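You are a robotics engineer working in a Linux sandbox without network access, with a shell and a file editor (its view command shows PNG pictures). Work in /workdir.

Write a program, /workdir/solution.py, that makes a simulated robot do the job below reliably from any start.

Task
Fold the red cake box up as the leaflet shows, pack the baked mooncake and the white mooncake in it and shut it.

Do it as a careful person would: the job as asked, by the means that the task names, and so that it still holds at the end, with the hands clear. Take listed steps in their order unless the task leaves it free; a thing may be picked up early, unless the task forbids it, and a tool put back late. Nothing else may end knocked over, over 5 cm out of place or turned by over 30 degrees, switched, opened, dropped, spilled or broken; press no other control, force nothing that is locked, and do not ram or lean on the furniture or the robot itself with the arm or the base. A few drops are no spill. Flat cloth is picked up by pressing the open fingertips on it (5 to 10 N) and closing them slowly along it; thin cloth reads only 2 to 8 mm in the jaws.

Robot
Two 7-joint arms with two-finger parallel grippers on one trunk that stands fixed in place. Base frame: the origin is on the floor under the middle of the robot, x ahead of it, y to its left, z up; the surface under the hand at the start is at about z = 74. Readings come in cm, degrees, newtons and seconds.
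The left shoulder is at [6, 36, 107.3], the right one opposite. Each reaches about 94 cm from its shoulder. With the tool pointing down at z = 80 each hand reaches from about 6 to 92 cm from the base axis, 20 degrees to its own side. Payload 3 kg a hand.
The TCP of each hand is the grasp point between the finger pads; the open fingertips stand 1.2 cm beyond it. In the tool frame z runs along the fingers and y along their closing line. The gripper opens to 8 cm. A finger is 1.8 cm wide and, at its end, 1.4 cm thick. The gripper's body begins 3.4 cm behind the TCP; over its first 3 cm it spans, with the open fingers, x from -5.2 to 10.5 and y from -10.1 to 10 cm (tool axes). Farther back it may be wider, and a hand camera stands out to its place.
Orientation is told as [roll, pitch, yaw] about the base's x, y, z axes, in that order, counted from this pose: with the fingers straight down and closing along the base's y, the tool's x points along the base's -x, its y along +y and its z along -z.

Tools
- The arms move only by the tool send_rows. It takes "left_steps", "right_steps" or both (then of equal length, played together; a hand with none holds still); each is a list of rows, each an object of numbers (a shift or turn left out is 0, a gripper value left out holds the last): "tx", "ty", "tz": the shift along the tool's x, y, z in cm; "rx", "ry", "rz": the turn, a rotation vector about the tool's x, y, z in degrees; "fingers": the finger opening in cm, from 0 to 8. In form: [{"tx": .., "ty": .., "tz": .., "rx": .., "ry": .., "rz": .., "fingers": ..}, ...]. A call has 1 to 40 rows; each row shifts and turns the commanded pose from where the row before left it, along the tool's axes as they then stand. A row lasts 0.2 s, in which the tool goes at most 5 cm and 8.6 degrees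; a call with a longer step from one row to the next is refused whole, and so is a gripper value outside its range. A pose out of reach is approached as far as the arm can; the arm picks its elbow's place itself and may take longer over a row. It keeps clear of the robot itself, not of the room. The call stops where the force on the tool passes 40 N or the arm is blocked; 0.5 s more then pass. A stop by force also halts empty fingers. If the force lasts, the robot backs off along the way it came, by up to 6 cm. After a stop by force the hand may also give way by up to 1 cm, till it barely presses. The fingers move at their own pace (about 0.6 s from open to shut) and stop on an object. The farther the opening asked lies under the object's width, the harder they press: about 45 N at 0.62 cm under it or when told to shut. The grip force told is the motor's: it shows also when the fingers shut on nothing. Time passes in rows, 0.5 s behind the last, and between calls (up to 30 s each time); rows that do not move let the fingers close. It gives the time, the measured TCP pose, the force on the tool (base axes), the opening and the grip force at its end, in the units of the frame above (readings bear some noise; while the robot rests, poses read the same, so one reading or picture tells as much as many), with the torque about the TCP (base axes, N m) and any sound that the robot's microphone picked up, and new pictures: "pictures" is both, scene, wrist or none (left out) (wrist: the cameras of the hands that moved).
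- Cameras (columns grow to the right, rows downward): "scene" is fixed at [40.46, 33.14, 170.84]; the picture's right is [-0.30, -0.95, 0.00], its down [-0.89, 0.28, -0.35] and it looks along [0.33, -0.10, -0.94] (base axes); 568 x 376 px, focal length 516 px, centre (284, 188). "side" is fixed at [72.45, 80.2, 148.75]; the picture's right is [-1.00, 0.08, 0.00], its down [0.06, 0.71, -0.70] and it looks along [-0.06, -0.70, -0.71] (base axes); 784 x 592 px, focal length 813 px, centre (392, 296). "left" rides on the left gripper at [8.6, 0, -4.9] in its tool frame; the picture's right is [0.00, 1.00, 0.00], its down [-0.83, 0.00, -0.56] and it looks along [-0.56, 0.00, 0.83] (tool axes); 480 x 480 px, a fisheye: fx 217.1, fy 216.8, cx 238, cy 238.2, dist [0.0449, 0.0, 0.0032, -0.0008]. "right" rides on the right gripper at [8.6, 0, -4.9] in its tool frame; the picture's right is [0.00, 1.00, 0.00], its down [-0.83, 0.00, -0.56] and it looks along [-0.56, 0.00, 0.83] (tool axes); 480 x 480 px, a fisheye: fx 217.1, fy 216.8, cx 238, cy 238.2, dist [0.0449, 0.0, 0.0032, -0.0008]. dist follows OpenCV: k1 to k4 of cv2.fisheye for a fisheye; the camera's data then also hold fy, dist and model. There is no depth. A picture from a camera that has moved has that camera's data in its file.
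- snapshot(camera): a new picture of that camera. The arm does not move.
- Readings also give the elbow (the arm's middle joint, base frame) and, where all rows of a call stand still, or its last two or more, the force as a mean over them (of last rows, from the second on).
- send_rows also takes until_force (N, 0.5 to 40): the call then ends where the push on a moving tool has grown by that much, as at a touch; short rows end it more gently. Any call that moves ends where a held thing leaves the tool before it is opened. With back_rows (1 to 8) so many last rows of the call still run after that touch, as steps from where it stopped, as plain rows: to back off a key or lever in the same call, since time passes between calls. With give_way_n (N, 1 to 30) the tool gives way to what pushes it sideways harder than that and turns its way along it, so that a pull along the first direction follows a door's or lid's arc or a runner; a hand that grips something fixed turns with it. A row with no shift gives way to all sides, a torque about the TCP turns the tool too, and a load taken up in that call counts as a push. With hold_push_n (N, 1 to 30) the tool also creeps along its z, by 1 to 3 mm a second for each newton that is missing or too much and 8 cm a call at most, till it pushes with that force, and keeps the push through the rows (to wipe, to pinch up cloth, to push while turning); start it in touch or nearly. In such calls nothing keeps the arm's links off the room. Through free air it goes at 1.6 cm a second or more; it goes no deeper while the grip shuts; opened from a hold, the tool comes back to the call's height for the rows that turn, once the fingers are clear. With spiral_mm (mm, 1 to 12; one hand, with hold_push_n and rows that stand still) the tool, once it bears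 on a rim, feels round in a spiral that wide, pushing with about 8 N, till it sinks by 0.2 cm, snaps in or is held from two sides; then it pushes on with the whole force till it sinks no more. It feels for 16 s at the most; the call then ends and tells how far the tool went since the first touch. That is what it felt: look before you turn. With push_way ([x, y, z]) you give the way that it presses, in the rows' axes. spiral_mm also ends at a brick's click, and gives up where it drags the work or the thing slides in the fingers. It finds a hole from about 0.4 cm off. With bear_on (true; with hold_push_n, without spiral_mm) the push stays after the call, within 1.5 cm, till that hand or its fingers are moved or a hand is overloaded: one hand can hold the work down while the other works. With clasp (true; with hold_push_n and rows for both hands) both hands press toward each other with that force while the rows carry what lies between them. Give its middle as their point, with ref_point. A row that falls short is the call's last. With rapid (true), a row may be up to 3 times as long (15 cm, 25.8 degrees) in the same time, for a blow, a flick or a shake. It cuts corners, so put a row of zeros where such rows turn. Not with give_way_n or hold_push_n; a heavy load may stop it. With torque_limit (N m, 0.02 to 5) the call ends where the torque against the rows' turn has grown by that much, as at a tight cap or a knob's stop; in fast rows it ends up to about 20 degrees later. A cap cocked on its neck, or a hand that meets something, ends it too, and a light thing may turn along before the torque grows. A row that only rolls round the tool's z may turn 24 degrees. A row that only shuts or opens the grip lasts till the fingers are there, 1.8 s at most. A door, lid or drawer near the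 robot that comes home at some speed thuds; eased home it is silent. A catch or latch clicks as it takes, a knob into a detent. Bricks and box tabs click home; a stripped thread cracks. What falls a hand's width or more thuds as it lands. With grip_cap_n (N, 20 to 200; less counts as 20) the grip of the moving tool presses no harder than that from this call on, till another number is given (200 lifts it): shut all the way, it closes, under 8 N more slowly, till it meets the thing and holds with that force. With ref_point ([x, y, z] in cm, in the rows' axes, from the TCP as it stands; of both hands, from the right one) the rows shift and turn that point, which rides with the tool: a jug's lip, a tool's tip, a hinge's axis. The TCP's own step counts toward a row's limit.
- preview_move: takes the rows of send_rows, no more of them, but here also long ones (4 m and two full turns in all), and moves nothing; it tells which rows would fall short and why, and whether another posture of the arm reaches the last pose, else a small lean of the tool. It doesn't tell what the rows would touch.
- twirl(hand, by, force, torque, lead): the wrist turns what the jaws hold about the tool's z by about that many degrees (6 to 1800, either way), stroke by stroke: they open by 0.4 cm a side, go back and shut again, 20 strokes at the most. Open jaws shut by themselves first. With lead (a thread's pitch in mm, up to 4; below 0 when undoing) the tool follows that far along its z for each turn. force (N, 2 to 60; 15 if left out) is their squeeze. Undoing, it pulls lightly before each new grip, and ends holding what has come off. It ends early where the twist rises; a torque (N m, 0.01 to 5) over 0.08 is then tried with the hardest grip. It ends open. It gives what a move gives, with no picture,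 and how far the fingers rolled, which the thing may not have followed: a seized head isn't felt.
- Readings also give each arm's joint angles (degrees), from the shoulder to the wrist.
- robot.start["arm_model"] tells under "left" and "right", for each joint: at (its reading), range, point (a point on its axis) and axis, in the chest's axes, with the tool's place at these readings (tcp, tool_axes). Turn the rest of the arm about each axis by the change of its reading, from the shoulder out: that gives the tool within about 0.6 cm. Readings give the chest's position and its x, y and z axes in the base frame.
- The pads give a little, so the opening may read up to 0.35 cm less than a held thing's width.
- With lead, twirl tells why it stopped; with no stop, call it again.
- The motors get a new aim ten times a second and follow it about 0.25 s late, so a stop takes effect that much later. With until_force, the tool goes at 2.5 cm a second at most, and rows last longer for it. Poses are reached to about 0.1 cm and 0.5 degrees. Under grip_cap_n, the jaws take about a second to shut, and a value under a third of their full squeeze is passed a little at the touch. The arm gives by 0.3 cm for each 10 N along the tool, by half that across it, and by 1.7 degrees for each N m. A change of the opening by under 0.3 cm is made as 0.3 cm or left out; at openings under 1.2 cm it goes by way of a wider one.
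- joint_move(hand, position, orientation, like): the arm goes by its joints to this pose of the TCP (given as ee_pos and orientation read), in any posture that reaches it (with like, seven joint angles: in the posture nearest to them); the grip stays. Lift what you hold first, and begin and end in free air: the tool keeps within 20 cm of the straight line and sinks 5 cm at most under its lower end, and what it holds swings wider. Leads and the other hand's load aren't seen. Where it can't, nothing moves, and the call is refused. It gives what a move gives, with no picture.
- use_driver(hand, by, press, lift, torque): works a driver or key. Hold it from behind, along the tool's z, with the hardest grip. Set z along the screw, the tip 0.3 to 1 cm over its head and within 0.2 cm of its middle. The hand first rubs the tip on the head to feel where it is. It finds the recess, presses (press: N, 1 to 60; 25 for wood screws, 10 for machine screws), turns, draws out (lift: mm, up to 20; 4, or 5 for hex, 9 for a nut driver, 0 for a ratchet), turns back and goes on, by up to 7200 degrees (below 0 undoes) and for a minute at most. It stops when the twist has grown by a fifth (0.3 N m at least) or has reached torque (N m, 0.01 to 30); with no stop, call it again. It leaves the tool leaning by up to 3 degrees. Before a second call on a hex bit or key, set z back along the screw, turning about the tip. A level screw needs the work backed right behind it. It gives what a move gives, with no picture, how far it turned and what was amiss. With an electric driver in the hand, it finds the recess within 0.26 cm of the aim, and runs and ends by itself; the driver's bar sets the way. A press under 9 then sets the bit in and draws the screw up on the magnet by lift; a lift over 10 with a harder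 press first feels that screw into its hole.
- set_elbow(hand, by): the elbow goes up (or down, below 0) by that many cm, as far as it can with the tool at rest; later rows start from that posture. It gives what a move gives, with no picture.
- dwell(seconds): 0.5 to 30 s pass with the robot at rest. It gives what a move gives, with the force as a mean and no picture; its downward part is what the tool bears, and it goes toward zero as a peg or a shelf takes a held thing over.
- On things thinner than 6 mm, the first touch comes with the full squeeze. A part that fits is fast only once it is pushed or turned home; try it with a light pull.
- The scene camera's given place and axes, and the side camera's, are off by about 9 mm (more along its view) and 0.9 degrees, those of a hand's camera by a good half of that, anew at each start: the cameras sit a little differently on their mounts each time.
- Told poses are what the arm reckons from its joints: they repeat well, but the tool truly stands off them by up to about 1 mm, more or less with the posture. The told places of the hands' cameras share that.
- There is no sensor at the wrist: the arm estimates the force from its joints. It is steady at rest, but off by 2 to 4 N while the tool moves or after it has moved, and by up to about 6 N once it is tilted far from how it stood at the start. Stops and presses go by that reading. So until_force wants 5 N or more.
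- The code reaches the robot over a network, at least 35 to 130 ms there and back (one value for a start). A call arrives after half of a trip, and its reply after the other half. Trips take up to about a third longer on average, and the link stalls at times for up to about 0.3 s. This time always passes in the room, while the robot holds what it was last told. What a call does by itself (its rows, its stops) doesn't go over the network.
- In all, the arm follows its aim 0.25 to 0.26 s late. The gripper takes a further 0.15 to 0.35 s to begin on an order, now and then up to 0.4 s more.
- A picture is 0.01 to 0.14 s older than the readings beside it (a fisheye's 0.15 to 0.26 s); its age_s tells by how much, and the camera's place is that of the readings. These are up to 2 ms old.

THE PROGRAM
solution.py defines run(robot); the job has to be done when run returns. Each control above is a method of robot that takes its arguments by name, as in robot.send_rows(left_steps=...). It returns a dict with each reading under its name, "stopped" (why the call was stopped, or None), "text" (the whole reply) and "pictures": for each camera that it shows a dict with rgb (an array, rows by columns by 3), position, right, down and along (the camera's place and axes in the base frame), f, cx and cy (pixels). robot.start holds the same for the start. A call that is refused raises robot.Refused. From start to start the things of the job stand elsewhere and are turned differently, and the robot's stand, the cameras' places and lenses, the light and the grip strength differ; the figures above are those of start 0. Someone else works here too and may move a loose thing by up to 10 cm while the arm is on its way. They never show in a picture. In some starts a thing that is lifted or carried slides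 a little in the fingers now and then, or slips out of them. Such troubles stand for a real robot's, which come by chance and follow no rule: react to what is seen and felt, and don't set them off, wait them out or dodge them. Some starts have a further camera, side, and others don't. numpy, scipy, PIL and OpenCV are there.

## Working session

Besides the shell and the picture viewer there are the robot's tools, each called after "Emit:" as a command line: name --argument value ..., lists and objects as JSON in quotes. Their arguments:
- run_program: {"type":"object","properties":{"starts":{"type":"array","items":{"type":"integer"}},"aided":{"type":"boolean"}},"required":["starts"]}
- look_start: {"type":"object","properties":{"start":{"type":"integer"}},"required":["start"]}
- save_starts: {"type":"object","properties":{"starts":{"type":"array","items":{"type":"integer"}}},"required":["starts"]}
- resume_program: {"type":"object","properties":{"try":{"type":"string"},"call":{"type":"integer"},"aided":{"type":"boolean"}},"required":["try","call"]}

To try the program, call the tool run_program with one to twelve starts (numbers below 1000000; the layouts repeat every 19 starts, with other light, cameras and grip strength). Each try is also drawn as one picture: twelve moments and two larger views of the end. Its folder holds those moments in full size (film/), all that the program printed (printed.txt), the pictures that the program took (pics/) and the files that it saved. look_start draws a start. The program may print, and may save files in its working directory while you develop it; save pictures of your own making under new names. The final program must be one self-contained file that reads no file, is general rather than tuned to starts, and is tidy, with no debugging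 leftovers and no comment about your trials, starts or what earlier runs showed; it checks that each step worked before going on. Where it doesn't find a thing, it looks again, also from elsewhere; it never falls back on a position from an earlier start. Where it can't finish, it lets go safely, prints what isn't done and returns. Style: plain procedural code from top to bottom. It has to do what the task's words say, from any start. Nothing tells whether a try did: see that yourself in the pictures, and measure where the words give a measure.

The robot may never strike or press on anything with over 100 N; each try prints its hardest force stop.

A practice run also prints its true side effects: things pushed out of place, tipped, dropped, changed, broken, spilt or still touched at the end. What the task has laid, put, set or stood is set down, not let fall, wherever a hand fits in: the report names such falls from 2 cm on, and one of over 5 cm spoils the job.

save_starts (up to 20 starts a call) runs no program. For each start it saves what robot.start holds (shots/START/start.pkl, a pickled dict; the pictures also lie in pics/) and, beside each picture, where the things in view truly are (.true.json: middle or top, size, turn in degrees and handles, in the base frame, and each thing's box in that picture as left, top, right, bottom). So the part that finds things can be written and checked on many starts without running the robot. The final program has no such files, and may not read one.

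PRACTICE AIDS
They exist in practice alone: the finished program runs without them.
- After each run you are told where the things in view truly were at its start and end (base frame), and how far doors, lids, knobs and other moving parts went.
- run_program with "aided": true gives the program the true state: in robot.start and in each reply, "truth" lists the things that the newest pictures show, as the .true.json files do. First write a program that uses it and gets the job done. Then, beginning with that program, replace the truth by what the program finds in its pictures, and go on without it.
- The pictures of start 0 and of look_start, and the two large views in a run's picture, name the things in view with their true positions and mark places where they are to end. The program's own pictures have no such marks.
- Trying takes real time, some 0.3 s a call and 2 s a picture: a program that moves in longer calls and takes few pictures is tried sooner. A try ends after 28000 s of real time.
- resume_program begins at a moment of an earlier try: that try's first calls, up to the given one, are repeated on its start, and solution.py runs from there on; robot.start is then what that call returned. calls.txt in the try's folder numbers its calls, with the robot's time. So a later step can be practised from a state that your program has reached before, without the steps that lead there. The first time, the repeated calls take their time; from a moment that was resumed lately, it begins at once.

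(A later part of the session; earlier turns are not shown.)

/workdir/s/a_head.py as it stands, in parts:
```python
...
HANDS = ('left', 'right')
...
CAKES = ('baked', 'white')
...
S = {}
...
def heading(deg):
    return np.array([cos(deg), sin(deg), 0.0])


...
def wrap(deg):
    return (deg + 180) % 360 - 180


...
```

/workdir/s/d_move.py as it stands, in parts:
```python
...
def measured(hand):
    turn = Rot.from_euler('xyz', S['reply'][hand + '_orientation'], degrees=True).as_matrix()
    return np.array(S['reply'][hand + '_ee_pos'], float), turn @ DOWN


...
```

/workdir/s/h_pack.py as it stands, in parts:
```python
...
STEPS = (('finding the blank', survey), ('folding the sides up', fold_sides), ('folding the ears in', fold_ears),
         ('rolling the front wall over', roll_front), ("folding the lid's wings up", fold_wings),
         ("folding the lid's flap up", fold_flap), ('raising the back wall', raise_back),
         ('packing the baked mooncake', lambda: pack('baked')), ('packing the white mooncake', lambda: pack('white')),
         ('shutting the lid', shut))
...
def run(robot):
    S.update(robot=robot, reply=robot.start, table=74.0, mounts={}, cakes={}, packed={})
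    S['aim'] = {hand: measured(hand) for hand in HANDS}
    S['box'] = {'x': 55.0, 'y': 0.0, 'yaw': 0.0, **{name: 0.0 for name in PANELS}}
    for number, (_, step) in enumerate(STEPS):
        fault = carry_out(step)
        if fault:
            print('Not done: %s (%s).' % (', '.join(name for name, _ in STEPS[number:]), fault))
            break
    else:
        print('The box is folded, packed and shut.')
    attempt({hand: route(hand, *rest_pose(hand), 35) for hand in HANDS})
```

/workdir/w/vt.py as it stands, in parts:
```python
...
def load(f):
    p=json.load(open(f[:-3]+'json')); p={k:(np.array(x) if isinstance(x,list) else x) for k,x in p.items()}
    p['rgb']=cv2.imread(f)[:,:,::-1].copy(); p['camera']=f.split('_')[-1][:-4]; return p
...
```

```bash
cd /workdir; cat w/dev.py; cat w/mk.sh; cat w/mont.py; cat w/common.py; cat w/vt.py; ls shots/13 shots/13/pics; cat shots/13/pics/*scene*.true.json | head -c 3000
```

```text
np.set_printoptions(precision=2, suppress=True, linewidth=200)
def note(r):
    t = r.get('truth')
    if t:
        for x in (t['things'] if isinstance(t, dict) and 'things' in t else t): S.setdefault('T', {})[x['name']] = x
def extra(r):
    return ' / '.join(l for l in r['text'].split('\n') if not l.startswith(('left_', 'right_', 'chest', 'clock', 'stops so', 'left joints', 'right joints')))
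def angles():
    return {n[13:]: t['now'] for n, t in S['T'].items() if 'now' in t and abs(t['now']) > 0.5}
def true_box():
    b = S['T']['red cake box']; a = b['yaw'] - 90
    u = np.array([cos(a), sin(a), 0]); v = np.array([-u[1], u[0], 0])
    v = v * S.get('flip', 1)
    S['box'] = np.array([b['centre'][0], b['centre'][1], 74.0]), u, v
    return S['box']
def begin(robot):
    S.update(robot=robot, reply=robot.start, table=74.0)
    S['aim'] = {h: measured(h) for h in HANDS}
    note(robot.start)
    S['arms'] = robot.start.get('arm_model') or ARM13; S['chest'] = np.array(robot.start['chest position'])
    if 'red cake box' not in S.get('T', {}): note(robot.snapshot(camera='side'))
    true_box()
def st(tag=''):
    S.setdefault('last', {}); c, u, v = S['box']; r = S['reply']; o = '%s t%.0f' % (tag, r['clock'])
    for h in HANDS:
        p = measured(h)[0] - c; F = force(h)
        if p[2] < 24: o += ' |%s %.2f %.2f %.2f F %.0f %.0f %.0f w%.1f g%.0f' % (h[0], p @ u, p @ v, p[2], F @ u, F @ v, F[2], r[h + '_grip_width'], r[h + '_gripper_force'])
    b = S['T']['red cake box']; d = b['centre'] - c
    print(o, '|box %.1f %.1f %.1f y%.0f t%.0f' % (d @ u, d @ v, d[2], b['yaw'], b['tilt']), ' '.join('%s=%.0f' % (''.join(w[0] for w in k.split()), a) for k, a in sorted(angles().items()) if abs(S.setdefault('last', {}).get(k, 0) - a) > 0.7), extra(r))
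    S['last'].update({k: a for k, a in angles().items() if abs(S['last'].get(k, 0) - a) > 0.7})
def snap(cam='side'):
    r = S['robot'].snapshot(camera=cam); note(r); return r
ARM13 = {'left': {'at': [38.82, -0.58, 10.87, 122.21, 0.22, 58.25, 49.7], 'range': [[-164.0, 164.0], [-99.0, 99.0], [-164.0, 164.0], [6.0, 174.0], [-164.0, 164.0], [-33.0, 179.0], [-209.0, 119.0]], 'point': [[6.0, 36.0, 0.0], [6.0, 36.0, 0.0], [5.75, 36.2, 31.6], [11.09, 29.91, 31.68], [35.06, 1.7, 18.56], [35.06, 1.7, 18.56], [40.77, -5.03, 7.88]], 'axis': [[0.0, 0.0, -1.0], [0.6269, 0.7791, 0.0], [0.0079, -0.0063, -1.0], [0.7625, 0.6469, 0.0019], [-0.5516, 0.6486, 0.5245], [0.7612, 0.6485, -0.0014], [-0.0002, 0.0025, 1.0]], 'slides': [False, False, False, False, False, False, False], 'tcp': [40.77, -5.05, -2.12], 'tool_axes': [[-1.0, -0.0022, -0.0002], [-0.0022, 1.0, -0.0025], [0.0002, -0.0025, -1.0]]}, 'right': {'at': [-3.66, -41.28, 4.37, 163.82, 3.48, 57.51, -2.35], 'range': [[-164.0, 164.0], [-99.0, 99.0], [-164.0, 164.0], [6.0, 174.0], [-164.0, 164.0], [-33.0, 179.0], [-209.0, 119.0]], 'point': [[6.0, -36.0, 0.0], [6.0, -36.0, 0.0], [-14.8, -34.67, 23.75], [-8.59, -34.44, 29.17], [28.19, -35.37, 15.43], [28.19, -35.37, 15.43], [36.96, -35.7, 4.72]], 'axis': [[0.0, 0.0, 1.0], [0.0639, 0.998, 0.0], [-0.6584, 0.0421, 0.7515], [0.0065, 0.9987, -0.0503], [0.842, -0.0326, -0.5385], [0.0393, 0.9992, 0.0009], [-0.0016, 0.001, -1.0]], 'slides': [False, False, False, False, False, False, False], 'tcp': [36.95, -35.69, -5.28], 'tool_axes': [[-1.0, -0.0018, 0.0016], [-0.0018, 1.0, 0.001], [-0.0016, 0.001, -1.0]]}}
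def arms():
    r = S['reply']
    for h in HANDS:
        j = np.array(r[h + '_joint angles']); pts, ax, p, R = chain(h, j)
        print('    ', h, np.round(j).astype(int), 'elbow', np.round(pts[3]).astype(int), 'wrist', np.round(pts[5]).astype(int), 'swivel %.0f' % swivel(h, pts))
cd /workdir; cat w/lib1.py w/kin.py w/ops.py w/dev.py w/$1.py > solution.py
import sys, glob, cv2, numpy as np
run = glob.glob('/workdir/runs/%s*' % sys.argv[1])[0]
box = [int(x) for x in sys.argv[2].split(',')] if len(sys.argv) > 2 and ',' in sys.argv[2] else None
pat = sys.argv[3] if len(sys.argv) > 3 else 'side'
fs = sorted(glob.glob(run + '/pics/*%s.png' % pat))
ims = []
for f in fs[-6:]:
    im = cv2.imread(f)
    if box: im = im[box[1]:box[3], box[0]:box[2]]
    s = 520 / im.shape[1]; im = cv2.resize(im, None, fx=s, fy=s, interpolation=cv2.INTER_CUBIC)
    cv2.putText(im, f.split('/')[-1], (5, 20), 0, 0.6, (0, 255, 255), 2); ims.append(im)
while len(ims) % 3 and len(ims) > 3: ims.append(ims[0] * 0)
out = np.vstack([np.hstack(ims[i:i + 3]) for i in range(0, len(ims), 3)])
cv2.imwrite('/workdir/w/v.png', out)
import json,pickle,numpy as np,cv2
def truth(i):
    T={}
    for c in ['scene','side','left','right']:
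        try:
            for t in json.load(open(f'/workdir/shots/{i}/pics/000_{c}.true.json'))['things']: T[t['name']]=t
        except FileNotFoundError: pass
    return T
def start(i): return pickle.load(open(f'/workdir/shots/{i}/start.pkl','rb'))
def project(p,X):
    X=np.asarray(X,float)-np.asarray(p['position'])
    x,y,z=X@np.asarray(p['right']),X@np.asarray(p['down']),X@np.asarray(p['along'])
    if p.get('model')=='fisheye':
        r=np.hypot(x,y)+1e-9; th=np.arctan2(r,z); k=p['dist']
        d=th*(1+k[0]*th**2+k[1]*th**4+k[2]*th**6+k[3]*th**8)
        return np.stack([p['cx']+p['f']*d*x/r,p['cy']+p['fy']*d*y/r],-1)
    return np.stack([p['cx']+p['f']*x/z,p['cy']+p.get('fy',p['f'])*y/z],-1)
import sys,glob,json,time; sys.path.insert(0,'/workdir/w')
from common import truth,start
for f in ('a_head','b_see','c_find'): exec(open(f'/workdir/s/{f}.py').read())
np.set_printoptions(precision=2,suppress=True,linewidth=200)
def load(f):
    p=json.load(open(f[:-3]+'json')); p={k:(np.array(x) if isinstance(x,list) else x) for k,x in p.items()}
    p['rgb']=cv2.imread(f)[:,:,::-1].copy(); p['camera']=f.split('_')[-1][:-4]; return p
FLAT={**{k:0.0 for k in PANELS},'x':0,'y':0,'yaw':0}
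S.update(table=74.0,mounts={})
shots/13:
pics
start.pkl

shots/13/pics:
000_left.json
000_left.png
000_left.true.json
000_right.json
000_right.png
000_right.true.json
000_scene.json
000_scene.png
000_scene.true.json
000_side.json
000_side.png
000_side.true.json
{"time_s": 0.0, "things": [{"name": "red cake box", "centre": [49.4, -31.2, 74.1], "size": [17.3, 13.3, 0.3], "yaw": 94.0, "tilt": 0, "foot_top_z": [74.0, 74.3], "box": [302, 152, 386, 253]}, {"name": "baked mooncake", "centre": [90.2, -31.5, 76.1], "size": [5.4, 5.4, 2.6], "yaw": 7.0, "tilt": 0, "foot_top_z": [74.8, 77.4], "box": [129, 125, 159, 155]}, {"name": "red cake box inside", "top": [49.2, -31.2, 74.3], "size": [14.6, 9.6], "yaw": 94.0}, {"name": "white mooncake", "centre": [81.4, -29.5, 76.1], "size": [5.4, 5.4, 2.6], "yaw": 7.0, "tilt": 0, "foot_top_z": [74.8, 77.4], "box": [168, 147, 198, 177]}, {"name": "red cake box back wall", "centre": [40.3, -31.8, 74.1], "moves": "turns", "axis": [-0.07, 1.0, 0.0], "pivot": [42.7, -31.7, 74.1], "now": -0.0, "shut_open": [90.0, 0.0], "box": [371, 167, 411, 258]}, {"name": "red cake box lid", "centre": [31.8, -32.4, 74.1], "moves": "turns", "axis": [-0.07, 1.0, 0.0], "pivot": [37.9, -32.0, 74.1], "now": -0.0, "shut_open": [90.0, 0.0], "box": [397, 174, 468, 270]}, {"name": "red cake box left lid wing", "centre": [32.2, -42.4, 74.1], "handles": [[31.2, -43.9, 74.1]], "moves": "turns", "axis": [-1.0, -0.07, 0.0], "pivot": [32.4, -40.6, 74.1], "now": 0.0, "shut_open": [90.0, 0.0], "box": [413, 160, 452, 181]}, {"name": "red cake box left back ear", "centre": [41.2, -42.8, 74.1], "handles": [[39.1, -42.0, 74.1]], "moves": "turns", "axis": [-0.07, 1.0, 0.0], "pivot": [43.9, -42.7, 74.1], "now": 0.0, "shut_open": [90.0, 0.0], "box": [385, 144, 415, 171]}, {"name": "red cake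 box lid flap", "centre": [23.7, -33.0, 74.1], "handles": [[22.5, -33.1, 74.1]], "moves": "turns", "axis": [-0.07, 1.0, 0.0], "pivot": [25.7, -32.9, 74.1], "now": 0.0, "shut_open": [90.0, 0.0], "box": [462, 198, 492, 267]}, {"name": "red cake box right lid wing", "centre": [30.8, -22.5, 74.1], "handles": [[29.6, -21.2, 74.1]], "moves": "turns", "axis": [1.0, 0.07, 0.0], "pivot": [31.2, -24.3, 74.1], "now": 0.0, "shut_open": [90.0, 0.0], "box": [399, 257, 458, 288]}, {"name": "red cake box left side", "centre": [50.2, -42.2, 74.1], "moves": "turns", "axis": [-1.0, -0.07, 0.0], "pivot": [50.0, -39.8, 74.1], "now": 0.0, "shut_open": [90.0, 0.0], "box": [321, 131, 389, 166]}, {"name": "red cake box right back ear", "centre": [39.6, -20.8, 74.1], "handles": [[37.6, -21.4, 74.1]], "moves": "turns", "axis": [-0.07, 1.0, 0.0], "pivot": [42.3, -20.5, 74.1], "now": 0.0, "shut_open": [90.0, 0.0], "box": [365, 254, 398, 280]}, {"name": "red cake box right side", "centre": [48.6, -20.1, 74.1], "moves": "turns", "axis": [1.0, 0.07, 0.0], "pivot": [48.7, -22.5, 74.1], "now": 0.0, "shut_open": [90.0, 0.0], "box": [298, 238, 369, 277]}, {"name": "red cake box front wall", "centre": [58.4, -30.5, 74.1], "moves": "turns", "axis": [0.07, -1.0, 0.0], "pivot": [56.0, -30.7, 74.1], "now": -0.0, "shut_open": [90.0, 0.0], "box": [276, 147, 320, 238]}, {"name": "red cake box left front ear", "centre": [59.4, -41.5, 74.1], "handles": [[61.6, -40.4, 74.1]], "mov
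```

```bash
cd /workdir
cat > w/devw.py <<'E'


# ================================================================ development wrapper
import json, sys, time, traceback
np.set_printoptions(precision=2, suppress=True, linewidth=200)
D = {'T': {}, 'n': 0, 'last': {}, 'log': None}
TN = {'front': 'front wall', 'back': 'back wall', 'lid': 'lid', 'flap': 'lid flap', 'top': 'front wall top', 'inner': 'inner wall'}
def log(*a):
    if D['log'] is None: D['log'] = open('log.txt', 'w')
    print(*a, file=D['log']); D['log'].flush()
def note(r):
    t = r.get('truth')
    if t:
        for x in (t['things'] if isinstance(t, dict) and 'things' in t else t): D['T'][x['name']] = x
def extra(r):
    return ' / '.join(l for l in r['text'].split('\n') if not l.startswith(('left_', 'right_', 'chest', 'clock', 'stops so', 'left joints', 'right joints')))[:330]
def angles():
    return {''.join(w[0] for w in n[13:].split()): t['now'] for n, t in D['T'].items() if 'now' in t}
def true_box():
    b = D['T'].get('red cake box')
    if b is None: return S['box']['x'], S['box']['y'], S['box']['yaw'], 0, 0
    return b['centre'][0], b['centre'][1], wrap(b['yaw'] - 90), b['tilt'], b['centre'][2] - 74
def stack():
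    f, names = sys._getframe(3), []
    while f and f.f_code.co_name != 'carry_out':
        if f.f_code.co_name not in ('move', 'go', 'attempt', '<lambda>', '<genexpr>', '<listcomp>', 'call', 'wrapped'): names.append('%s' % f.f_code.co_name + (':%d' % f.f_lineno if not names else ''))
        f = f.f_back
    return '<'.join(names[:3])
def st(r, tag):
    x, y, yaw, tilt, z = true_box(); c = np.array([x, y, 74.0]); u, v = heading(yaw), heading(yaw + 90)
    o = '%d t%.0f %s' % (D['n'], r['clock'], tag)
    for h in HANDS:
        p = np.array(r[h + '_ee_pos']) - c; F = np.array(r[h + '_wrist_force'])
        if p[2] < 21: o += ' |%s %.2f %.2f %.2f F %.0f %.0f %.0f w%.2f g%.1f' % (h[0], p @ u, p @ v, p[2], F @ u, F @ v, F[2], r[h + '_grip_width'], r[h + '_gripper_force'])
    b = (round(x, 1), round(y, 1), round(yaw), round(tilt))
    if b != D.get('b'): o += ' |box %s %s y%s t%s' % b
    D['b'] = b
    ch = {k: a for k, a in angles().items() if abs(D['last'].get(k, 0) - a) > 0.9}
    D['last'].update(ch)
    log(o, ' '.join('%s=%.0f' % kv for kv in sorted(ch.items())), extra(r))
class Proxy:
    def __init__(self, robot): self.r = robot; self.Refused = robot.Refused; self.start = robot.start
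    def __getattr__(self, name):
        def call(*a, **k):
            D['n'] += 1
            try: r = getattr(self.r, name)(*a, **k)
            except self.Refused as e:
                log(D['n'], 'REFUSED', name, e); raise
            note(r)
            def inner(): st(r, stack())
            if name != 'snapshot': inner()
            if name == 'send_rows' and (r['stopped'] or 'out of reach' in r['text']):
                log('     joints', *[(h, np.round(r[h + '_joint angles']).astype(int).tolist(), np.round(r[h + '_ee_pos'], 1).tolist()) for h in HANDS])
            return r
        return call
def short(name): return name if isinstance(name, str) else name[0].replace(' ', '') + '%+d' % name[1]
def compare(tag, creases=()):
    x, y, yaw, tilt, z = true_box(); b = S['box']
    log('  ==', tag, 'err %.2f %.2f yaw %.1f' % (b['x'] - x, b['y'] - y, wrap(b['yaw'] - yaw)), 'at %.1f %.1f %.0f' % (b['x'], b['y'], b['yaw']),
        ' '.join('%s=%.0f' % (short(n), b[n]) for n in creases), '| true', ' '.join('%s=%.0f' % kv for kv in sorted(angles().items()) if abs(kv[1]) > 2), '| share', D.get('share'))
_look, _fit_box, _carry_out, _run, _Trouble = look, fit_box, carry_out, run, Trouble
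def fit_box(*a, **k):
    r = _fit_box(*a, **k); D['share'] = round(float(r[1]), 2); return r
def look(*creases, **k):
    t = time.process_time()
    try: return _look(*creases, **k)
    finally: compare('look cpu %.1f' % (time.process_time() - t), creases)
class Trouble(Exception):
    def __init__(self, text): super().__init__(text); log('  !! TROUBLE', text); D.setdefault('troubles', []).append('%d:%s' % (D['n'], str(text)[:60]))
def plain(x):
    if isinstance(x, np.ndarray): return {'np': x.tolist()}
    if isinstance(x, dict): return {'dict': [[list(k) if isinstance(k, tuple) else k, plain(v)] for k, v in x.items()]}
    if isinstance(x, (tuple, list)): return {'list': [plain(v) for v in x]}
    return x.item() if isinstance(x, np.generic) else x
def unplain(x):
    if not isinstance(x, dict): return x
    if 'np' in x: return np.array(x['np'])
    if 'list' in x: return [unplain(v) for v in x['list']]
    return {tuple(k) if isinstance(k, list) else k: unplain(v) for k, v in x['dict']}
class Enough(BaseException): pass
def carry_out(step):
    number = [s for _, s in STEPS].index(step)
    if RESUME and number < RESUME['step']: return None
    if RESUME and number == RESUME['step']:
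        S.update(unplain(RESUME['S'])); D['n'] = RESUME['call']; D['T'].update(RESUME['T']); note(S['reply'])
    json.dump({'step': number, 'call': D['n'], 'T': D['T'], 'S': plain({k: v for k, v in S.items() if k not in ('robot', 'reply', 'views')})}, open('state_%d.json' % number, 'w'))
    if number > LAST: raise Enough
    log('#### STEP', number, STEPS[number][0], 'after call', D['n'])
    fault = _carry_out(step)
    if number == 0 and not fault:
        compare('survey'); log('  out', S['out'], 'edge', S['edge'], 'mounts', S['mounts'], 'table', S['table'])
    for c in CAKES:
        t = D['T'].get(c + ' mooncake'); mine = {**S['cakes'], **S['packed']}.get(c)
        if t and mine is not None and number in (0, 7, 8): log('  cake', c, 'err', mine - t['centre'], 'true', t['centre'], 'tilt', t['tilt'])
    return fault
def run(robot):
    note(robot.start)
    try: _run(Proxy(robot))
    except Enough: print('stopped after step', LAST)
    except Exception: log(traceback.format_exc()); print(traceback.format_exc()[-600:])
    print('troubles', D.get('troubles'), 'calls', D['n'], 'clock %.0f' % S['reply']['clock'])
E
cat > w/mk2.sh <<'E'
#!/bin/sh
# mk2.sh [LAST] | mk2.sh RUN STEP [LAST]
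cd /workdir
cat s/a_head.py s/b_see.py s/c_find.py s/d_move.py s/e_look.py s/f_place.py s/g_fold.py s/h_pack.py w/devw.py > solution.py
if [ $# -ge 2 ]; then
  f=$(ls runs/$1*/state_$2.json)
  python - "$f" "${3:-99}" <<'P' >> solution.py
import json,sys
d=json.load(open(sys.argv[1])); print('RESUME =',repr(d)); print('LAST =',sys.argv[2]); print('resume',sys.argv[1].split('/')[1],'call',d['call'],file=sys.stderr)
P
else
  echo "RESUME = None; LAST = ${1:-99}" >> solution.py
fi
python -c "import ast;ast.parse(open('/workdir/solution.py').read())"
E
cat > w/final.sh <<'E'
#!/bin/sh
cd /workdir
cat s/a_head.py s/b_see.py s/c_find.py s/d_move.py s/e_look.py s/f_place.py s/g_fold.py s/h_pack.py > solution.py
python -m pyflakes solution.py 2>/dev/null; awk 'length > 120 {print "long line " NR}' solution.py
E
python - <<'E'
import re
p='/workdir/s/h_pack.py'; s=open(p).read()
s=s.replace("    S['aim'] = {hand: measured(hand) for hand in HANDS}\n    S['box']","    S['out'], S['along'] = heading(90), heading(0)\n    S['aim'] = {hand: measured(hand) for hand in HANDS}\n    S['box']")
open(p,'w').write(s)
E
sh w/mk2.sh 3; ls runs | tail -5; ls runs/042_start0; head -20 runs/042_start0/calls.txt
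```

```text
042_start5
042_start6
042_start7
042_start8
042_start9
calls.txt
film
film.png
pics
printed.txt
solution.py
1 1.2 s send_rows
2 3.0 s send_rows
3 5.2 s send_rows
4 5.3 s snapshot
5 8.2 s send_rows
6 8.3 s snapshot
7 10.9 s send_rows
8 10.9 s snapshot
9 16.5 s send_rows
10 19.4 s send_rows
11 19.4 s snapshot
12 23.3 s send_rows
13 23.4 s snapshot
14 25.9 s send_rows
15 26.0 s snapshot
16 31.8 s send_rows
17 31.9 s snapshot
```

Emit:
run_program --starts '[13,1,6,0]' --aided true

```text
start 13: the program ran to its end; ended at 156 s after 82 calls; force stops 2, the hardest at 46 N; side effects: none; picture: runs/043_start13/film.png
truly, at the start (base frame, cm): red cake box middle [49.4, -31.2, 74.1], turned 94.0 degrees; baked mooncake middle [90.2, -31.5, 76.1], turned 7.0 degrees; red cake box inside top [49.2, -31.2, 74.3], turned 94.0 degrees; white mooncake middle [81.4, -29.5, 76.1], turned 7.0 degrees; red cake box back wall middle [40.3, -31.8, 74.1], turned to -0.0 degrees (shut 90.0, open 0.0); red cake box lid middle [31.8, -32.4, 74.1], turned to -0.0 degrees (shut 90.0, open 0.0); red cake box left lid wing middle [32.2, -42.4, 74.1], turned to 0.0 degrees (shut 90.0, open 0.0); red cake box left back ear middle [41.2, -42.8, 74.1], turned to 0.0 degrees (shut 90.0, open 0.0); red cake box lid flap middle [23.7, -33.0, 74.1], turned to 0.0 degrees (shut 90.0, open 0.0); red cake box right lid wing middle [30.8, -22.5, 74.1], turned to 0.0 degrees (shut 90.0, open 0.0); red cake box left side middle [50.2, -42.2, 74.1], turned to 0.0 degrees (shut 90.0, open 0.0); red cake box right back ear middle [39.6, -20.8, 74.1], turned to 0.0 degrees (shut 90.0, open 0.0); red cake box right side middle [48.6, -20.1, 74.1], turned to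 0.0 degrees (shut 90.0, open 0.0); red cake box front wall middle [58.4, -30.5, 74.1], turned to -0.0 degrees (shut 90.0, open 0.0); red cake box left front ear middle [59.4, -41.5, 74.1], turned to -0.0 degrees (shut 90.0, open 0.0); red cake box wall top middle [61.2, -30.3, 74.1], turned to -0.0 degrees (shut 90.0, open 0.0)
truly, at the end (base frame, cm): red cake box middle [53.1, -21.3, 74.2], turned 91.0 degrees; baked mooncake middle [90.2, -31.5, 76.1], turned 7.0 degrees; red cake box inside top [53.0, -21.3, 74.3], turned 91.0 degrees; white mooncake middle [81.4, -29.5, 76.1], turned 7.0 degrees; cake box leaflet middle [56.8, -61.5, 87.3], turned -162.0 degrees; red cake box left back ear middle [44.4, -32.5, 74.6], turned to 0.9 degrees (shut 90.0, open 0.0); red cake box left lid wing middle [35.5, -31.7, 74.6], turned to 1.4 degrees (shut 90.0, open 0.0); red cake box left side middle [53.4, -32.3, 74.6], turned to 10.9 degrees (shut 90.0, open 0.0)
truly, parts that move: red cake box back wall turns from 90 (shut) to 0 (open) degrees: -0 at the start, -0 to 20.7 on the way, 3.4 at the end; red cake box lid turns from 90 (shut) to 0 (open) degrees: -0 at the start, -2.1 to -0 on the way, -2 at the end; red cake box left lid wing turns from 90 (shut) to 0 (open) degrees: 0 at the start, 0 to 11.3 on the way, 1.4 at the end; red cake box left back ear turns from 90 (shut) to 0 (open) degrees: 0 at the start, 0 to 0.9 on the way, 0.9 at the end; red cake box lid flap turns from 90 (shut) to 0 (open) degrees: 0 at the start, 0 to 0 on the way, 0 at the end; red cake box right lid wing turns from 90 (shut) to 0 (open) degrees: 0 at the start, 0 to 0 on the way, -0 at the end; red cake box left side turns from 90 (shut) to 0 (open) degrees: 0 at the start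, 0 to 53.3 on the way, 10.9 at the end; red cake box right back ear turns from 90 (shut) to 0 (open) degrees: 0 at the start, -0.1 to 0.4 on the way, 0.2 at the end
Not done: folding the sides up, folding the ears in, rolling the front wall over, folding the lid's wings up, folding the lid's flap up, raising the back wall, packing the baked mooncake, packing the white mooncake, shutting the lid (a hand fell short).
troubles ['44:a hand fell short', '60:a hand fell short', '77:a hand fell short'] calls 82 clock 156

start 1: the program crashed; ended at 134 s after 87 calls; force stops 0; side effects: none; picture: runs/043_start1/film.png
truly, at the start (base frame, cm): red cake box middle [54.7, -5.1, 74.1], turned 52.0 degrees; baked mooncake middle [89.3, -16.1, 76.1], turned -21.0 degrees; red cake box inside top [54.6, -5.0, 74.3], turned 52.0 degrees; white mooncake middle [82.5, -10.1, 76.1], turned -21.0 degrees; red cake box left front ear middle [55.3, -19.5, 74.1], turned to -0.0 degrees (shut 90.0, open 0.0); cake box leaflet middle [70.7, -37.2, 87.3], turned 175.0 degrees; red cake box left side middle [47.9, -13.8, 74.1], turned to -0.0 degrees (shut 90.0, open 0.0); red cake box right back ear middle [54.4, 9.2, 74.1], turned to 0.0 degrees (shut 90.0, open 0.0); red cake box right lid wing middle [46.7, 13.8, 74.1], turned to 0.0 degrees (shut 90.0, open 0.0); red cake box right side middle [61.5, 3.6, 74.1], turned to 0.0 degrees (shut 90.0, open 0.0); red cake box left back ear middle [40.8, -8.3, 74.1], turned to 0.0 degrees (shut 90.0, open 0.0); red cake box front wall middle [61.9, -10.7, 74.1], turned to -0.0 degrees (shut 90.0, open 0.0); red cake box wall top middle [64.1, -12.4, 74.1], turned to -0.0 degrees (shut 90.0, open 0.0); red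 cake box inner wall middle [66.2, -14.0, 74.1], turned to -0.0 degrees (shut 90.0, open 0.0); red cake box back wall middle [47.6, 0.5, 74.1], turned to -0.0 degrees (shut 90.0, open 0.0); red cake box right front ear middle [68.8, -2.0, 74.1], turned to -0.0 degrees (shut 90.0, open 0.0)
truly, at the end (base frame, cm): red cake box middle [52.6, 2.6, 74.1], turned 73.0 degrees; baked mooncake middle [89.3, -16.1, 76.1], turned -21.0 degrees; red cake box inside top [52.5, 2.7, 74.3], turned 73.0 degrees; white mooncake middle [82.5, -10.1, 76.1], turned -21.0 degrees; red cake box right back ear middle [47.3, 15.8, 74.2], turned to 0.0 degrees (shut 90.0, open 0.0); red cake box left side middle [49.3, -8.0, 74.2], turned to 0.0 degrees (shut 90.0, open 0.0); red cake box left back ear middle [40.7, -5.2, 74.2], turned to 0.0 degrees (shut 90.0, open 0.0); red cake box right lid wing middle [38.5, 17.5, 74.2], turned to 0.0 degrees (shut 90.0, open 0.0); red cake box right side middle [55.9, 13.2, 74.2], turned to 0.0 degrees (shut 90.0, open 0.0); red cake box back wall middle [44.0, 5.3, 74.1], turned to 0.0 degrees (shut 90.0, open 0.0); red cake box left front ear middle [58.1, -10.7, 74.2], turned to 0.0 degrees (shut 90.0, open 0.0); red cake box lid middle [35.8, 7.9, 74.2], turned to 0.0 degrees (shut 90.0, open 0.0); red cake box left lid wing middle [32.5, -1.6, 74.2], turned to 0.0 degrees (shut 90.0, open 0.0); red cake box front wall middle [61.3, -0.1, 74.2], turned to 0.0 degrees (shut 90.0, open 0.0); red cake box right front ear middle [64.8, 10.4, 74.2], turned to 0.0 degrees (shut 90.0, open 0.0); red cake box wall top middle [63.9, -0.9, 74.2], turned to -0.0 degrees (shut 90.0, open 0.0)
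truly, parts that move: red cake box left front ear turns from 90 (shut) to 0 (open) degrees: -0 at the start, -0 to -0 on the way, 0 at the end; red cake box left side turns from 90 (shut) to 0 (open) degrees: -0 at the start, -0 to -0 on the way, 0 at the end; red cake box right back ear turns from 90 (shut) to 0 (open) degrees: 0 at the start, 0 to 0 on the way, 0 at the end; red cake box right lid wing turns from 90 (shut) to 0 (open) degrees: 0 at the start, 0 to 0 on the way, 0 at the end; red cake box right side turns from 90 (shut) to 0 (open) degrees: 0 at the start, 0 to 0 on the way, 0 at the end; red cake box left back ear turns from 90 (shut) to 0 (open) degrees: 0 at the start, 0 to 0 on the way, 0 at the end; red cake box front wall turns from 90 (shut) to 0 (open) degrees: -0 at the start, -0 to -0 on the way, 0 at the end; red cake box wall top turns from 90 (shut) to 0 (open) degrees: -0 at the start, -0 to -0 on the way, -0 at the end
  try: _run(Proxy(robot))
         ~~~~^^^^^^^^^^^^^^
  File "solution.py", line 1127, in run
    fault = carry_out(step)
  File "solution.py", line 1222, in carry_out
    fault = _carry_out(step)
  File "solution.py", line 1117, in carry_out
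    retreat()
    ~~~~~~~^^
  File "solution.py", line 489, in retreat
    p, R = measured(hand)
           ~~~~~~~~^^^^^^
  File "solution.py", line 343, in measured
    turn = Rot.from_euler('xyz', S['reply'][hand + '_orientation'], degrees=True).as_matrix()
                                 ~~~~~~~~~~^^^^^^^^^^^^^^^^^^^^^^^
KeyError: 'left_orientation'

Traceback (most recent call last):
  File "solution.py", line 1234, in run
    print('troubles', D.get('troubles'), 'calls', D['n'], 'clock %.0f' % S['reply']['clock'])
                                                                         ~~~~~~~~~~^^^^^^^^^
KeyError: 'clock'

start 6: the program crashed; ended at 354 s after 180 calls; force stops 8, the hardest at 49 N; side effects: none; picture: runs/043_start6/film.png
truly, at the start (base frame, cm): red cake box middle [49.7, -12.6, 74.2], turned -78.0 degrees; baked mooncake middle [88.5, -14.0, 76.1], turned -73.0 degrees; red cake box inside top [49.9, -12.5, 74.3], turned -78.0 degrees; white mooncake middle [88.9, -5.0, 76.1], turned -73.0 degrees; cake box leaflet middle [63.2, -40.8, 87.3], turned 168.0 degrees; red cake box right front ear middle [43.1, -25.4, 74.2], turned to -0.0 degrees (shut 90.0, open 0.0); red cake box right side middle [52.1, -23.4, 74.2], turned to 0.0 degrees (shut 90.0, open 0.0); red cake box front wall middle [40.8, -14.5, 74.2], turned to -0.0 degrees (shut 90.0, open 0.0); red cake box right back ear middle [60.9, -21.4, 74.1], turned to 0.0 degrees (shut 90.0, open 0.0); red cake box wall top middle [38.2, -15.1, 74.2], turned to 0.0 degrees (shut 90.0, open 0.0); red cake box left back ear middle [56.1, 0.2, 74.1], turned to 0.0 degrees (shut 90.0, open 0.0); red cake box inner wall middle [35.5, -15.7, 74.2], turned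 to 0.0 degrees (shut 90.0, open 0.0); red cake box left lid wing middle [65.0, 1.0, 74.2], turned to 0.0 degrees (shut 90.0, open 0.0); red cake box left side middle [47.3, -1.8, 74.2], turned to 0.0 degrees (shut 90.0, open 0.0); red cake box back wall middle [58.6, -10.6, 74.1], turned to 0.0 degrees (shut 90.0, open 0.0); red cake box right lid wing middle [69.3, -18.5, 74.2], turned to 0.0 degrees (shut 90.0, open 0.0)
truly, at the end (base frame, cm): red cake box middle [53.5, 0.3, 74.1], turned -177.0 degrees; baked mooncake middle [88.5, -14.0, 76.1], turned -73.0 degrees; red cake box inside top [53.5, 0.1, 74.3], turned -177.0 degrees; white mooncake middle [88.9, -5.0, 76.1], turned -73.0 degrees; cake box leaflet middle [63.1, -41.2, 87.3], turned 171.0 degrees; red cake box inner wall middle [53.1, 8.2, 81.1], turned to 1.5 degrees (shut 90.0, open 0.0); red cake box wall top middle [53.0, 9.2, 78.6], turned to 53.3 degrees (shut 90.0, open 0.0); red cake box lid flap middle [54.8, -25.4, 74.2], turned to 0.0 degrees (shut 90.0, open 0.0)
truly, parts that move: red cake box right front ear turns from 90 (shut) to 0 (open) degrees: -0 at the start, -33.8 to 147.6 on the way, 83.6 at the end; red cake box right side turns from 90 (shut) to 0 (open) degrees: 0 at the start, 0 to 148.8 on the way, 78.8 at the end; red cake box front wall turns from 90 (shut) to 0 (open) degrees: -0 at the start, -0 to 102.4 on the way, 58.9 at the end; red cake box right back ear turns from 90 (shut) to 0 (open) degrees: 0 at the start, -33.7 to 76.9 on the way, 76.3 at the end; red cake box wall top turns from 90 (shut) to 0 (open) degrees: 0 at the start, 0 to 92.6 on the way, 53.3 at the end; red cake box left back ear turns from 90 (shut) to 0 (open) degrees: 0 at the start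, -1.9 to 77 on the way, 76.5 at the end; red cake box inner wall turns from 90 (shut) to 0 (open) degrees: 0 at the start, 0 to 10.5 on the way, 1.5 at the end; red cake box left lid wing turns from 90 (shut) to 0 (open) degrees: 0 at the start, 0 to 0 on the way, 0 at the end
  try: _run(Proxy(robot))
         ~~~~^^^^^^^^^^^^^^
  File "solution.py", line 1127, in run
    fault = carry_out(step)
  File "solution.py", line 1222, in carry_out
    fault = _carry_out(step)
  File "solution.py", line 1117, in carry_out
    retreat()
    ~~~~~~~^^
  File "solution.py", line 489, in retreat
    p, R = measured(hand)
           ~~~~~~~~^^^^^^
  File "solution.py", line 343, in measured
    turn = Rot.from_euler('xyz', S['reply'][hand + '_orientation'], degrees=True).as_matrix()
                                 ~~~~~~~~~~^^^^^^^^^^^^^^^^^^^^^^^
KeyError: 'left_orientation'

Traceback (most recent call last):
  File "solution.py", line 1234, in run
    print('troubles', D.get('troubles'), 'calls', D['n'], 'clock %.0f' % S['reply']['clock'])
                                                                         ~~~~~~~~~~^^^^^^^^^
KeyError: 'clock'

start 0: the program ran to its end; ended at 137 s after 85 calls; force stops 0; side effects: none; picture: runs/043_start0/film.png
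truly, at the start (base frame, cm): red cake box middle [63.1, 10.4, 74.1], turned 142.0 degrees; baked mooncake middle [89.4, 37.1, 76.1], turned 36.0 degrees; red cake box inside top [63.0, 10.3, 74.3], turned 142.0 degrees; white mooncake middle [80.7, 34.6, 76.1], turned 36.0 degrees; red cake box lid middle [52.3, -3.5, 74.1], turned to -0.0 degrees (shut 90.0, open 0.0); red cake box lid flap middle [47.3, -9.9, 74.1], turned to 0.0 degrees (shut 90.0, open 0.0); red cake box right lid wing middle [44.2, 2.4, 74.1], turned to 0.0 degrees (shut 90.0, open 0.0); red cake box back wall middle [57.6, 3.2, 74.1], turned to -0.0 degrees (shut 90.0, open 0.0); red cake box left lid wing middle [60.0, -9.9, 74.1], turned to 0.0 degrees (shut 90.0, open 0.0); red cake box right back ear middle [48.9, 10.1, 74.1], turned to 0.0 degrees (shut 90.0, open 0.0); red cake box left back ear middle [66.3, -3.5, 74.1], turned to 0.0 degrees (shut 90.0, open 0.0); red cake box right side middle [54.4, 17.2, 74.1], turned to 0.0 degrees (shut 90.0, open 0.0); red cake box left side middle [71.9, 3.6, 74.1], turned to 0.0 degrees (shut 90.0, open 0.0); red cake box right front ear middle [60.1, 24.5, 74.1], turned to -0.0 degrees (shut 90.0, open 0.0); red cake box front wall middle [68.7, 17.6, 74.1], turned to -0.0 degrees (shut 90.0, open 0.0); red cake box wall top middle [70.4, 19.7, 74.1], turned to -0.0 degrees (shut 90.0, open 0.0)
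truly, at the end (base frame, cm): red cake box middle [51.7, 20.9, 74.2], turned 137.0 degrees; baked mooncake middle [89.4, 37.1, 76.1], turned 36.0 degrees; red cake box inside top [51.6, 20.7, 74.3], turned 137.0 degrees; white mooncake middle [80.7, 34.6, 76.1], turned 36.0 degrees; red cake box right front ear middle [50.0, 35.2, 74.2], turned to -0.0 degrees (shut 90.0, open 0.0); red cake box right side middle [43.6, 28.5, 74.2], turned to 0.0 degrees (shut 90.0, open 0.0)
truly, parts that move: red cake box lid turns from 90 (shut) to 0 (open) degrees: -0 at the start, -0 to -0 on the way, 0 at the end; red cake box lid flap turns from 90 (shut) to 0 (open) degrees: 0 at the start, 0 to 0 on the way, 0 at the end; red cake box right lid wing turns from 90 (shut) to 0 (open) degrees: 0 at the start, 0 to 0 on the way, 0 at the end; red cake box back wall turns from 90 (shut) to 0 (open) degrees: -0 at the start, -0 to -0 on the way, -0 at the end; red cake box left lid wing turns from 90 (shut) to 0 (open) degrees: 0 at the start, 0 to 0 on the way, 0 at the end; red cake box right back ear turns from 90 (shut) to 0 (open) degrees: 0 at the start, 0 to 0 on the way, 0 at the end; red cake box left back ear turns from 90 (shut) to 0 (open) degrees: 0 at the start, 0 to 0.1 on the way, 0.1 at the end; red cake box right side turns from 90 (shut) to 0 (open) degrees: 0 at the start, 0 to 0 on the way, 0 at the end
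Not done: folding the sides up, folding the ears in, rolling the front wall over, folding the lid's wings up, folding the lid's flap up, raising the back wall, packing the baked mooncake, packing the white mooncake, shutting the lid (a hand fell short).
troubles ['48:a hand fell short', '64:a hand fell short', '80:a hand fell short'] calls 85 clock 137
```

```bash
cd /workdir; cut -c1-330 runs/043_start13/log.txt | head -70
```

```text
#### STEP 0 finding the blank after call 0
1 t3 travel:432<search<survey |box 49.4 -31.2 y4 t0  
3 t7 travel:432<overlook<survey  
6 t12 travel:432<overlook<survey  
9 t15 travel:432<overlook<survey  
12 t21 travel:432<survey  
  == survey err -0.04 -0.10 yaw -0.2 at 49.4 -31.3 4  | true  | share 0.73
  out [0.01 1.   0.  ] edge -11.742763217033904 mounts {'left': array([ 0.58, -0.61,  0.04, -0.43, -0.32,  0.31]), 'right': array([-0.33, -0.46,  0.01, -0.21, -0.59,  0.21]), 'scene': array([0.28, 0.15, 0.76, 0.32, 0.  , 0.59])} table 74.0
  cake baked err [-0.28 -0.28  0.  ] true [90.2, -31.5, 76.1] tilt 0
  cake white err [ 0.06 -0.38  0.  ] true [81.4, -29.5, 76.1] tilt 0
#### STEP 1 folding the sides up after call 13
14 t24 travel:432<drag<bring  
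15 t28 travel:432<hold<drag |r -1.02 0.04 10.12 F 0 1 -1 w8.00 g0.0  
16 t32 travel:441<hold<drag |r -1.02 0.20 2.47 F 0 1 0 w8.00 g0.0  
17 t33 hold:466<drag<bring |r -1.02 0.23 1.78 F -4 1 16 w7.97 g0.1  
19 t38 carry_along:630<drag<bring |r -0.38 1.39 1.78 F -1 -5 11 w8.00 g0.0 |box 52.3 -22.8 y4 t0  
20 t39 lift:476<drag<bring |r -0.42 1.56 2.52 F -0 0 -2 w8.00 g0.0 |box 52.2 -22.7 y4 t0  
21 t40 lift:477<drag<bring |r -0.42 1.52 8.32 F 0 1 -0 w8.00 g0.1  
22 t43 travel:432<overlook<look  
  == look cpu 0.4 err -0.03 -0.20 yaw -0.5 at 52.2 -22.9 4  | true  | share 0.95
25 t47 travel:432<drag<bring  
26 t48 travel:432<hold<drag |r -1.12 -0.11 10.06 F -0 -1 -0 w8.00 g0.0  
27 t52 travel:441<hold<drag |r -0.94 0.11 2.40 F 0 1 -0 w8.00 g0.0  
28 t53 hold:466<drag<bring |r -0.97 0.10 1.82 F -4 0 14 w8.00 g0.0  
30 t55 carry_along:630<drag<bring |r -0.89 0.23 1.80 F -3 -5 16 w8.00 g0.1 |box 52.8 -21.7 y2 t0  
31 t56 lift:476<drag<bring |r -1.02 0.37 2.40 F -0 -0 -1 w8.00 g0.1 |box 52.8 -21.5 y2 t0  
32 t57 lift:477<drag<bring |r -1.04 0.33 8.27 F 0 -1 0 w8.00 g0.0  
33 t60 travel:432<overlook<look  
  == look cpu 0.4 err -0.00 -0.26 yaw -0.4 at 52.8 -21.8 2  | true  | share 0.72
36 t61 stand_by:723<crease_right<fold_pair  
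37 t63 travel:432<hold<crease_right |r -0.07 -10.55 9.97 F -0 -1 -1 w6.00 g0.1  
38 t67 travel:441<hold<crease_right |r -0.07 -10.47 2.40 F -0 0 0 w6.00 g0.2  
39 t68 hold:466<crease_right<fold_pair |r 0.02 -10.45 1.68 F -6 1 16 w6.03 g1.0  
40 t69 hold:470<crease_right<fold_pair |r 0.02 -10.45 1.68 F -7 1 19 w6.03 g0.9  
41 t70 travel:432<come_in<crease_right |l -3.46 16.15 10.04 F -1 1 -1 w2.49 g0.1 |r 0.02 -10.45 1.68 F -7 1 20 w6.03 g0.7  
42 t76 travel:441<come_in<crease_right |l -3.38 15.97 -1.78 F -1 0 -1 w2.49 g0.0 |r 0.03 -10.45 1.68 F -6 1 19 w6.03 g0.6  
43 t77 come_in:717<crease_right<fold_pair |l -3.53 13.49 -1.82 F 1 -1 -0 w2.49 g0.0 |r 0.04 -10.45 1.68 F -6 1 20 w6.03 g0.8  
44 t82 crease_right:738<fold_pair<fold_sides |l -3.88 7.25 17.85 F -1 3 -3 w2.49 g0.1 |r 0.02 -6.48 2.00 F -7 1 28 w6.03 g0.4 |box 53.1 -25.5 y1 t57 bw=16 fw=1 llw=11 ls=49 rs=7 left hand out of reach, approached as far as the arm can: row 21 (row 21: the arm would meet the other arm; short by 0.9 cm and 0.0 degrees)
     joints ('left', [65, 30, -16, 108, 67, 30, -91], [49.1, -18.3, 91.8]) ('right', [18, 28, -12, 135, 53, 25, -134], [53.2, -32.0, 76.0])
  !! TROUBLE a hand fell short
45 t83 retreat:491 |l -3.89 7.25 17.85 F -1 2 -3 w2.49 g0.1 |r 0.02 -6.47 1.99 F -6 1 27 w6.03 g0.7  
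46 t84 retreat:494 |l -3.65 4.78 20.65 F -1 1 -0 w2.49 g0.1 |r 0.07 -10.56 1.71 F -1 -1 5 w6.00 g0.1 |box 52.9 -21.4 y2 t2 bw=1 fw=0 llw=1 ls=2 rs=-0 stopped in row 4 (right hand): the force on the tool passed its limit at 46 N (the readings are from after the stop); the commanded pose is now the measured one
     joints ('left', [65, 25, -16, 111, 64, 30, -90], [49.1, -16.8, 94.6]) ('right', [18, 28, -12, 135, 53, 25, -134], [53.3, -32.0, 75.7])
47 t86 retreat:491 |l -3.68 4.79 20.56 F -0 0 -1 w2.49 g0.1 |r 0.09 -10.56 1.70 F -2 1 4 w6.00 g0.3  
48 t88 retreat:494 |l -3.74 4.89 20.55 F -0 0 -1 w2.49 g0.0 |r 0.18 -11.12 14.27 F -0 0 0 w6.00 g0.1 |box 53.0 -21.5 y2 t0 ls=11 
49 t90 travel:432<overlook<look  
50 t91 travel:441<overlook<look  
  == look cpu 0.3 err -0.12 -0.00 yaw -0.5 at 52.9 -21.5 1  | true ls=11 | share 0.68
53 t94 stand_by:723<crease_right<fold_pair  
54 t95 travel:432<hold<crease_right |r -0.21 -10.24 10.01 F -1 1 -0 w6.00 g0.0  
55 t99 travel:441<hold<crease_right |r -0.23 -10.24 2.36 F -1 0 -0 w6.00 g0.1  
56 t100 hold:466<crease_right<fold_pair |r -0.04 -10.19 1.69 F -6 -1 19 w6.03 g0.9 |box 52.9 -21.5 y2 t5 bw=2 ls=6 
57 t102 travel:432<come_in<crease_right |l -3.43 16.26 9.99 F -1 -0 -2 w2.44 g0.0 |r -0.04 -10.18 1.69 F -6 -1 18 w6.03 g0.4  
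58 t107 travel:441<come_in<crease_right |l -3.47 16.35 -1.78 F -0 -1 -0 w2.44 g0.0 |r -0.13 -10.18 1.69 F -6 -2 19 w6.03 g0.5 |box 53.0 -21.5 y2 t5  
59 t109 come_in:717<crease_right<fold_pair |l -3.51 13.89 -1.74 F -1 -1 -1 w2.44 g0.1 |r -0.13 -10.18 1.69 F -6 -1 19 w6.03 g0.9  
60 t114 crease_right:738<fold_pair<fold_sides |l -3.55 7.37 18.04 F -1 2 -3 w2.44 g0.0 |r -0.17 -6.26 1.96 F -5 -1 24 w6.03 g1.0 |box 53.2 -25.5 y2 t58 bw=18 fw=1 llw=10 ls=51 rs=6 left hand out of reach, approached as far as the arm can: row 21 (row 21: the arm would meet the other arm; short by 0.5 cm and 0.0 degrees)
     joints ('left', [64, 29, -15, 108, 65, 30, -90], [49.4, -18.3, 92.0]) ('right', [18, 28, -11, 135, 54, 25, -134], [53.2, -31.8, 76.0])
  !! TROUBLE a hand fell short
61 t115 retreat:491 |l -3.57 7.35 18.05 F -1 1 -3 w2.44 g0.1 |r -0.17 -6.26 1.96 F -5 -1 24 w6.03 g0.8  
62 t117 retreat:494 |l -3.45 4.49 20.28 F -1 -1 0 w2.44 g0.0 |r -0.17 -10.45 1.76 F -1 0 2 w6.00 g0.1 |box 53.0 -21.3 y2 t1 bw=2 fw=0 l=-1 llw=1 ls=3 rs=-0 stopped in row 4 (right hand): the force on the tool passed its limit at 40 N (the readings are from after the stop); the commanded pose is now the measured one
     joints ('left', [66, 26, -18, 110, 64, 31, -90], [49.4, -16.9, 94.3]) ('right', [18, 28, -11, 135, 54, 25, -134], [53.2, -31.8, 75.8])
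63 t118 retreat:491 |l -3.48 4.49 20.19 F -1 -0 -1 w2.44 g0.0 |r -0.13 -10.47 1.75 F 1 1 2 w6.00 g0.1 |box 53.0 -21.3 y2 t2  
64 t120 retreat:494 |l -3.46 4.60 20.19 F -1 -1 -1 w2.44 g0.0 |r -0.11 -11.13 14.26 F -0 2 -0 w6.00 g0.1 |box 53.0 -21.4 y2 t0 ls=11 
65 t122 travel:432<overlook<look  
66 t123 travel:441<overlook<look  
  == look cpu 0.4 err -0.09 -0.07 yaw -0.7 at 52.9 -21.5 1  | true ls=11 | share 0.62
69 t125 stand_by:723<crease_right<fold_pair  
70 t126 travel:432<hold<crease_right |r -0.29 -10.21 9.97 F -1 0 -0 w6.00 g0.1  
71 t130 travel:441<hold<crease_right |r -0.18 -10.30 2.31 F -1 1 0 w6.00 g0.1  
72 t132 hold:466<crease_right<fold_pair |r -0.16 -10.36 1.69 F -5 -2 15 w6.00 g0.4 |box 53.0 -21.4 y2 t7 ls=7 
```

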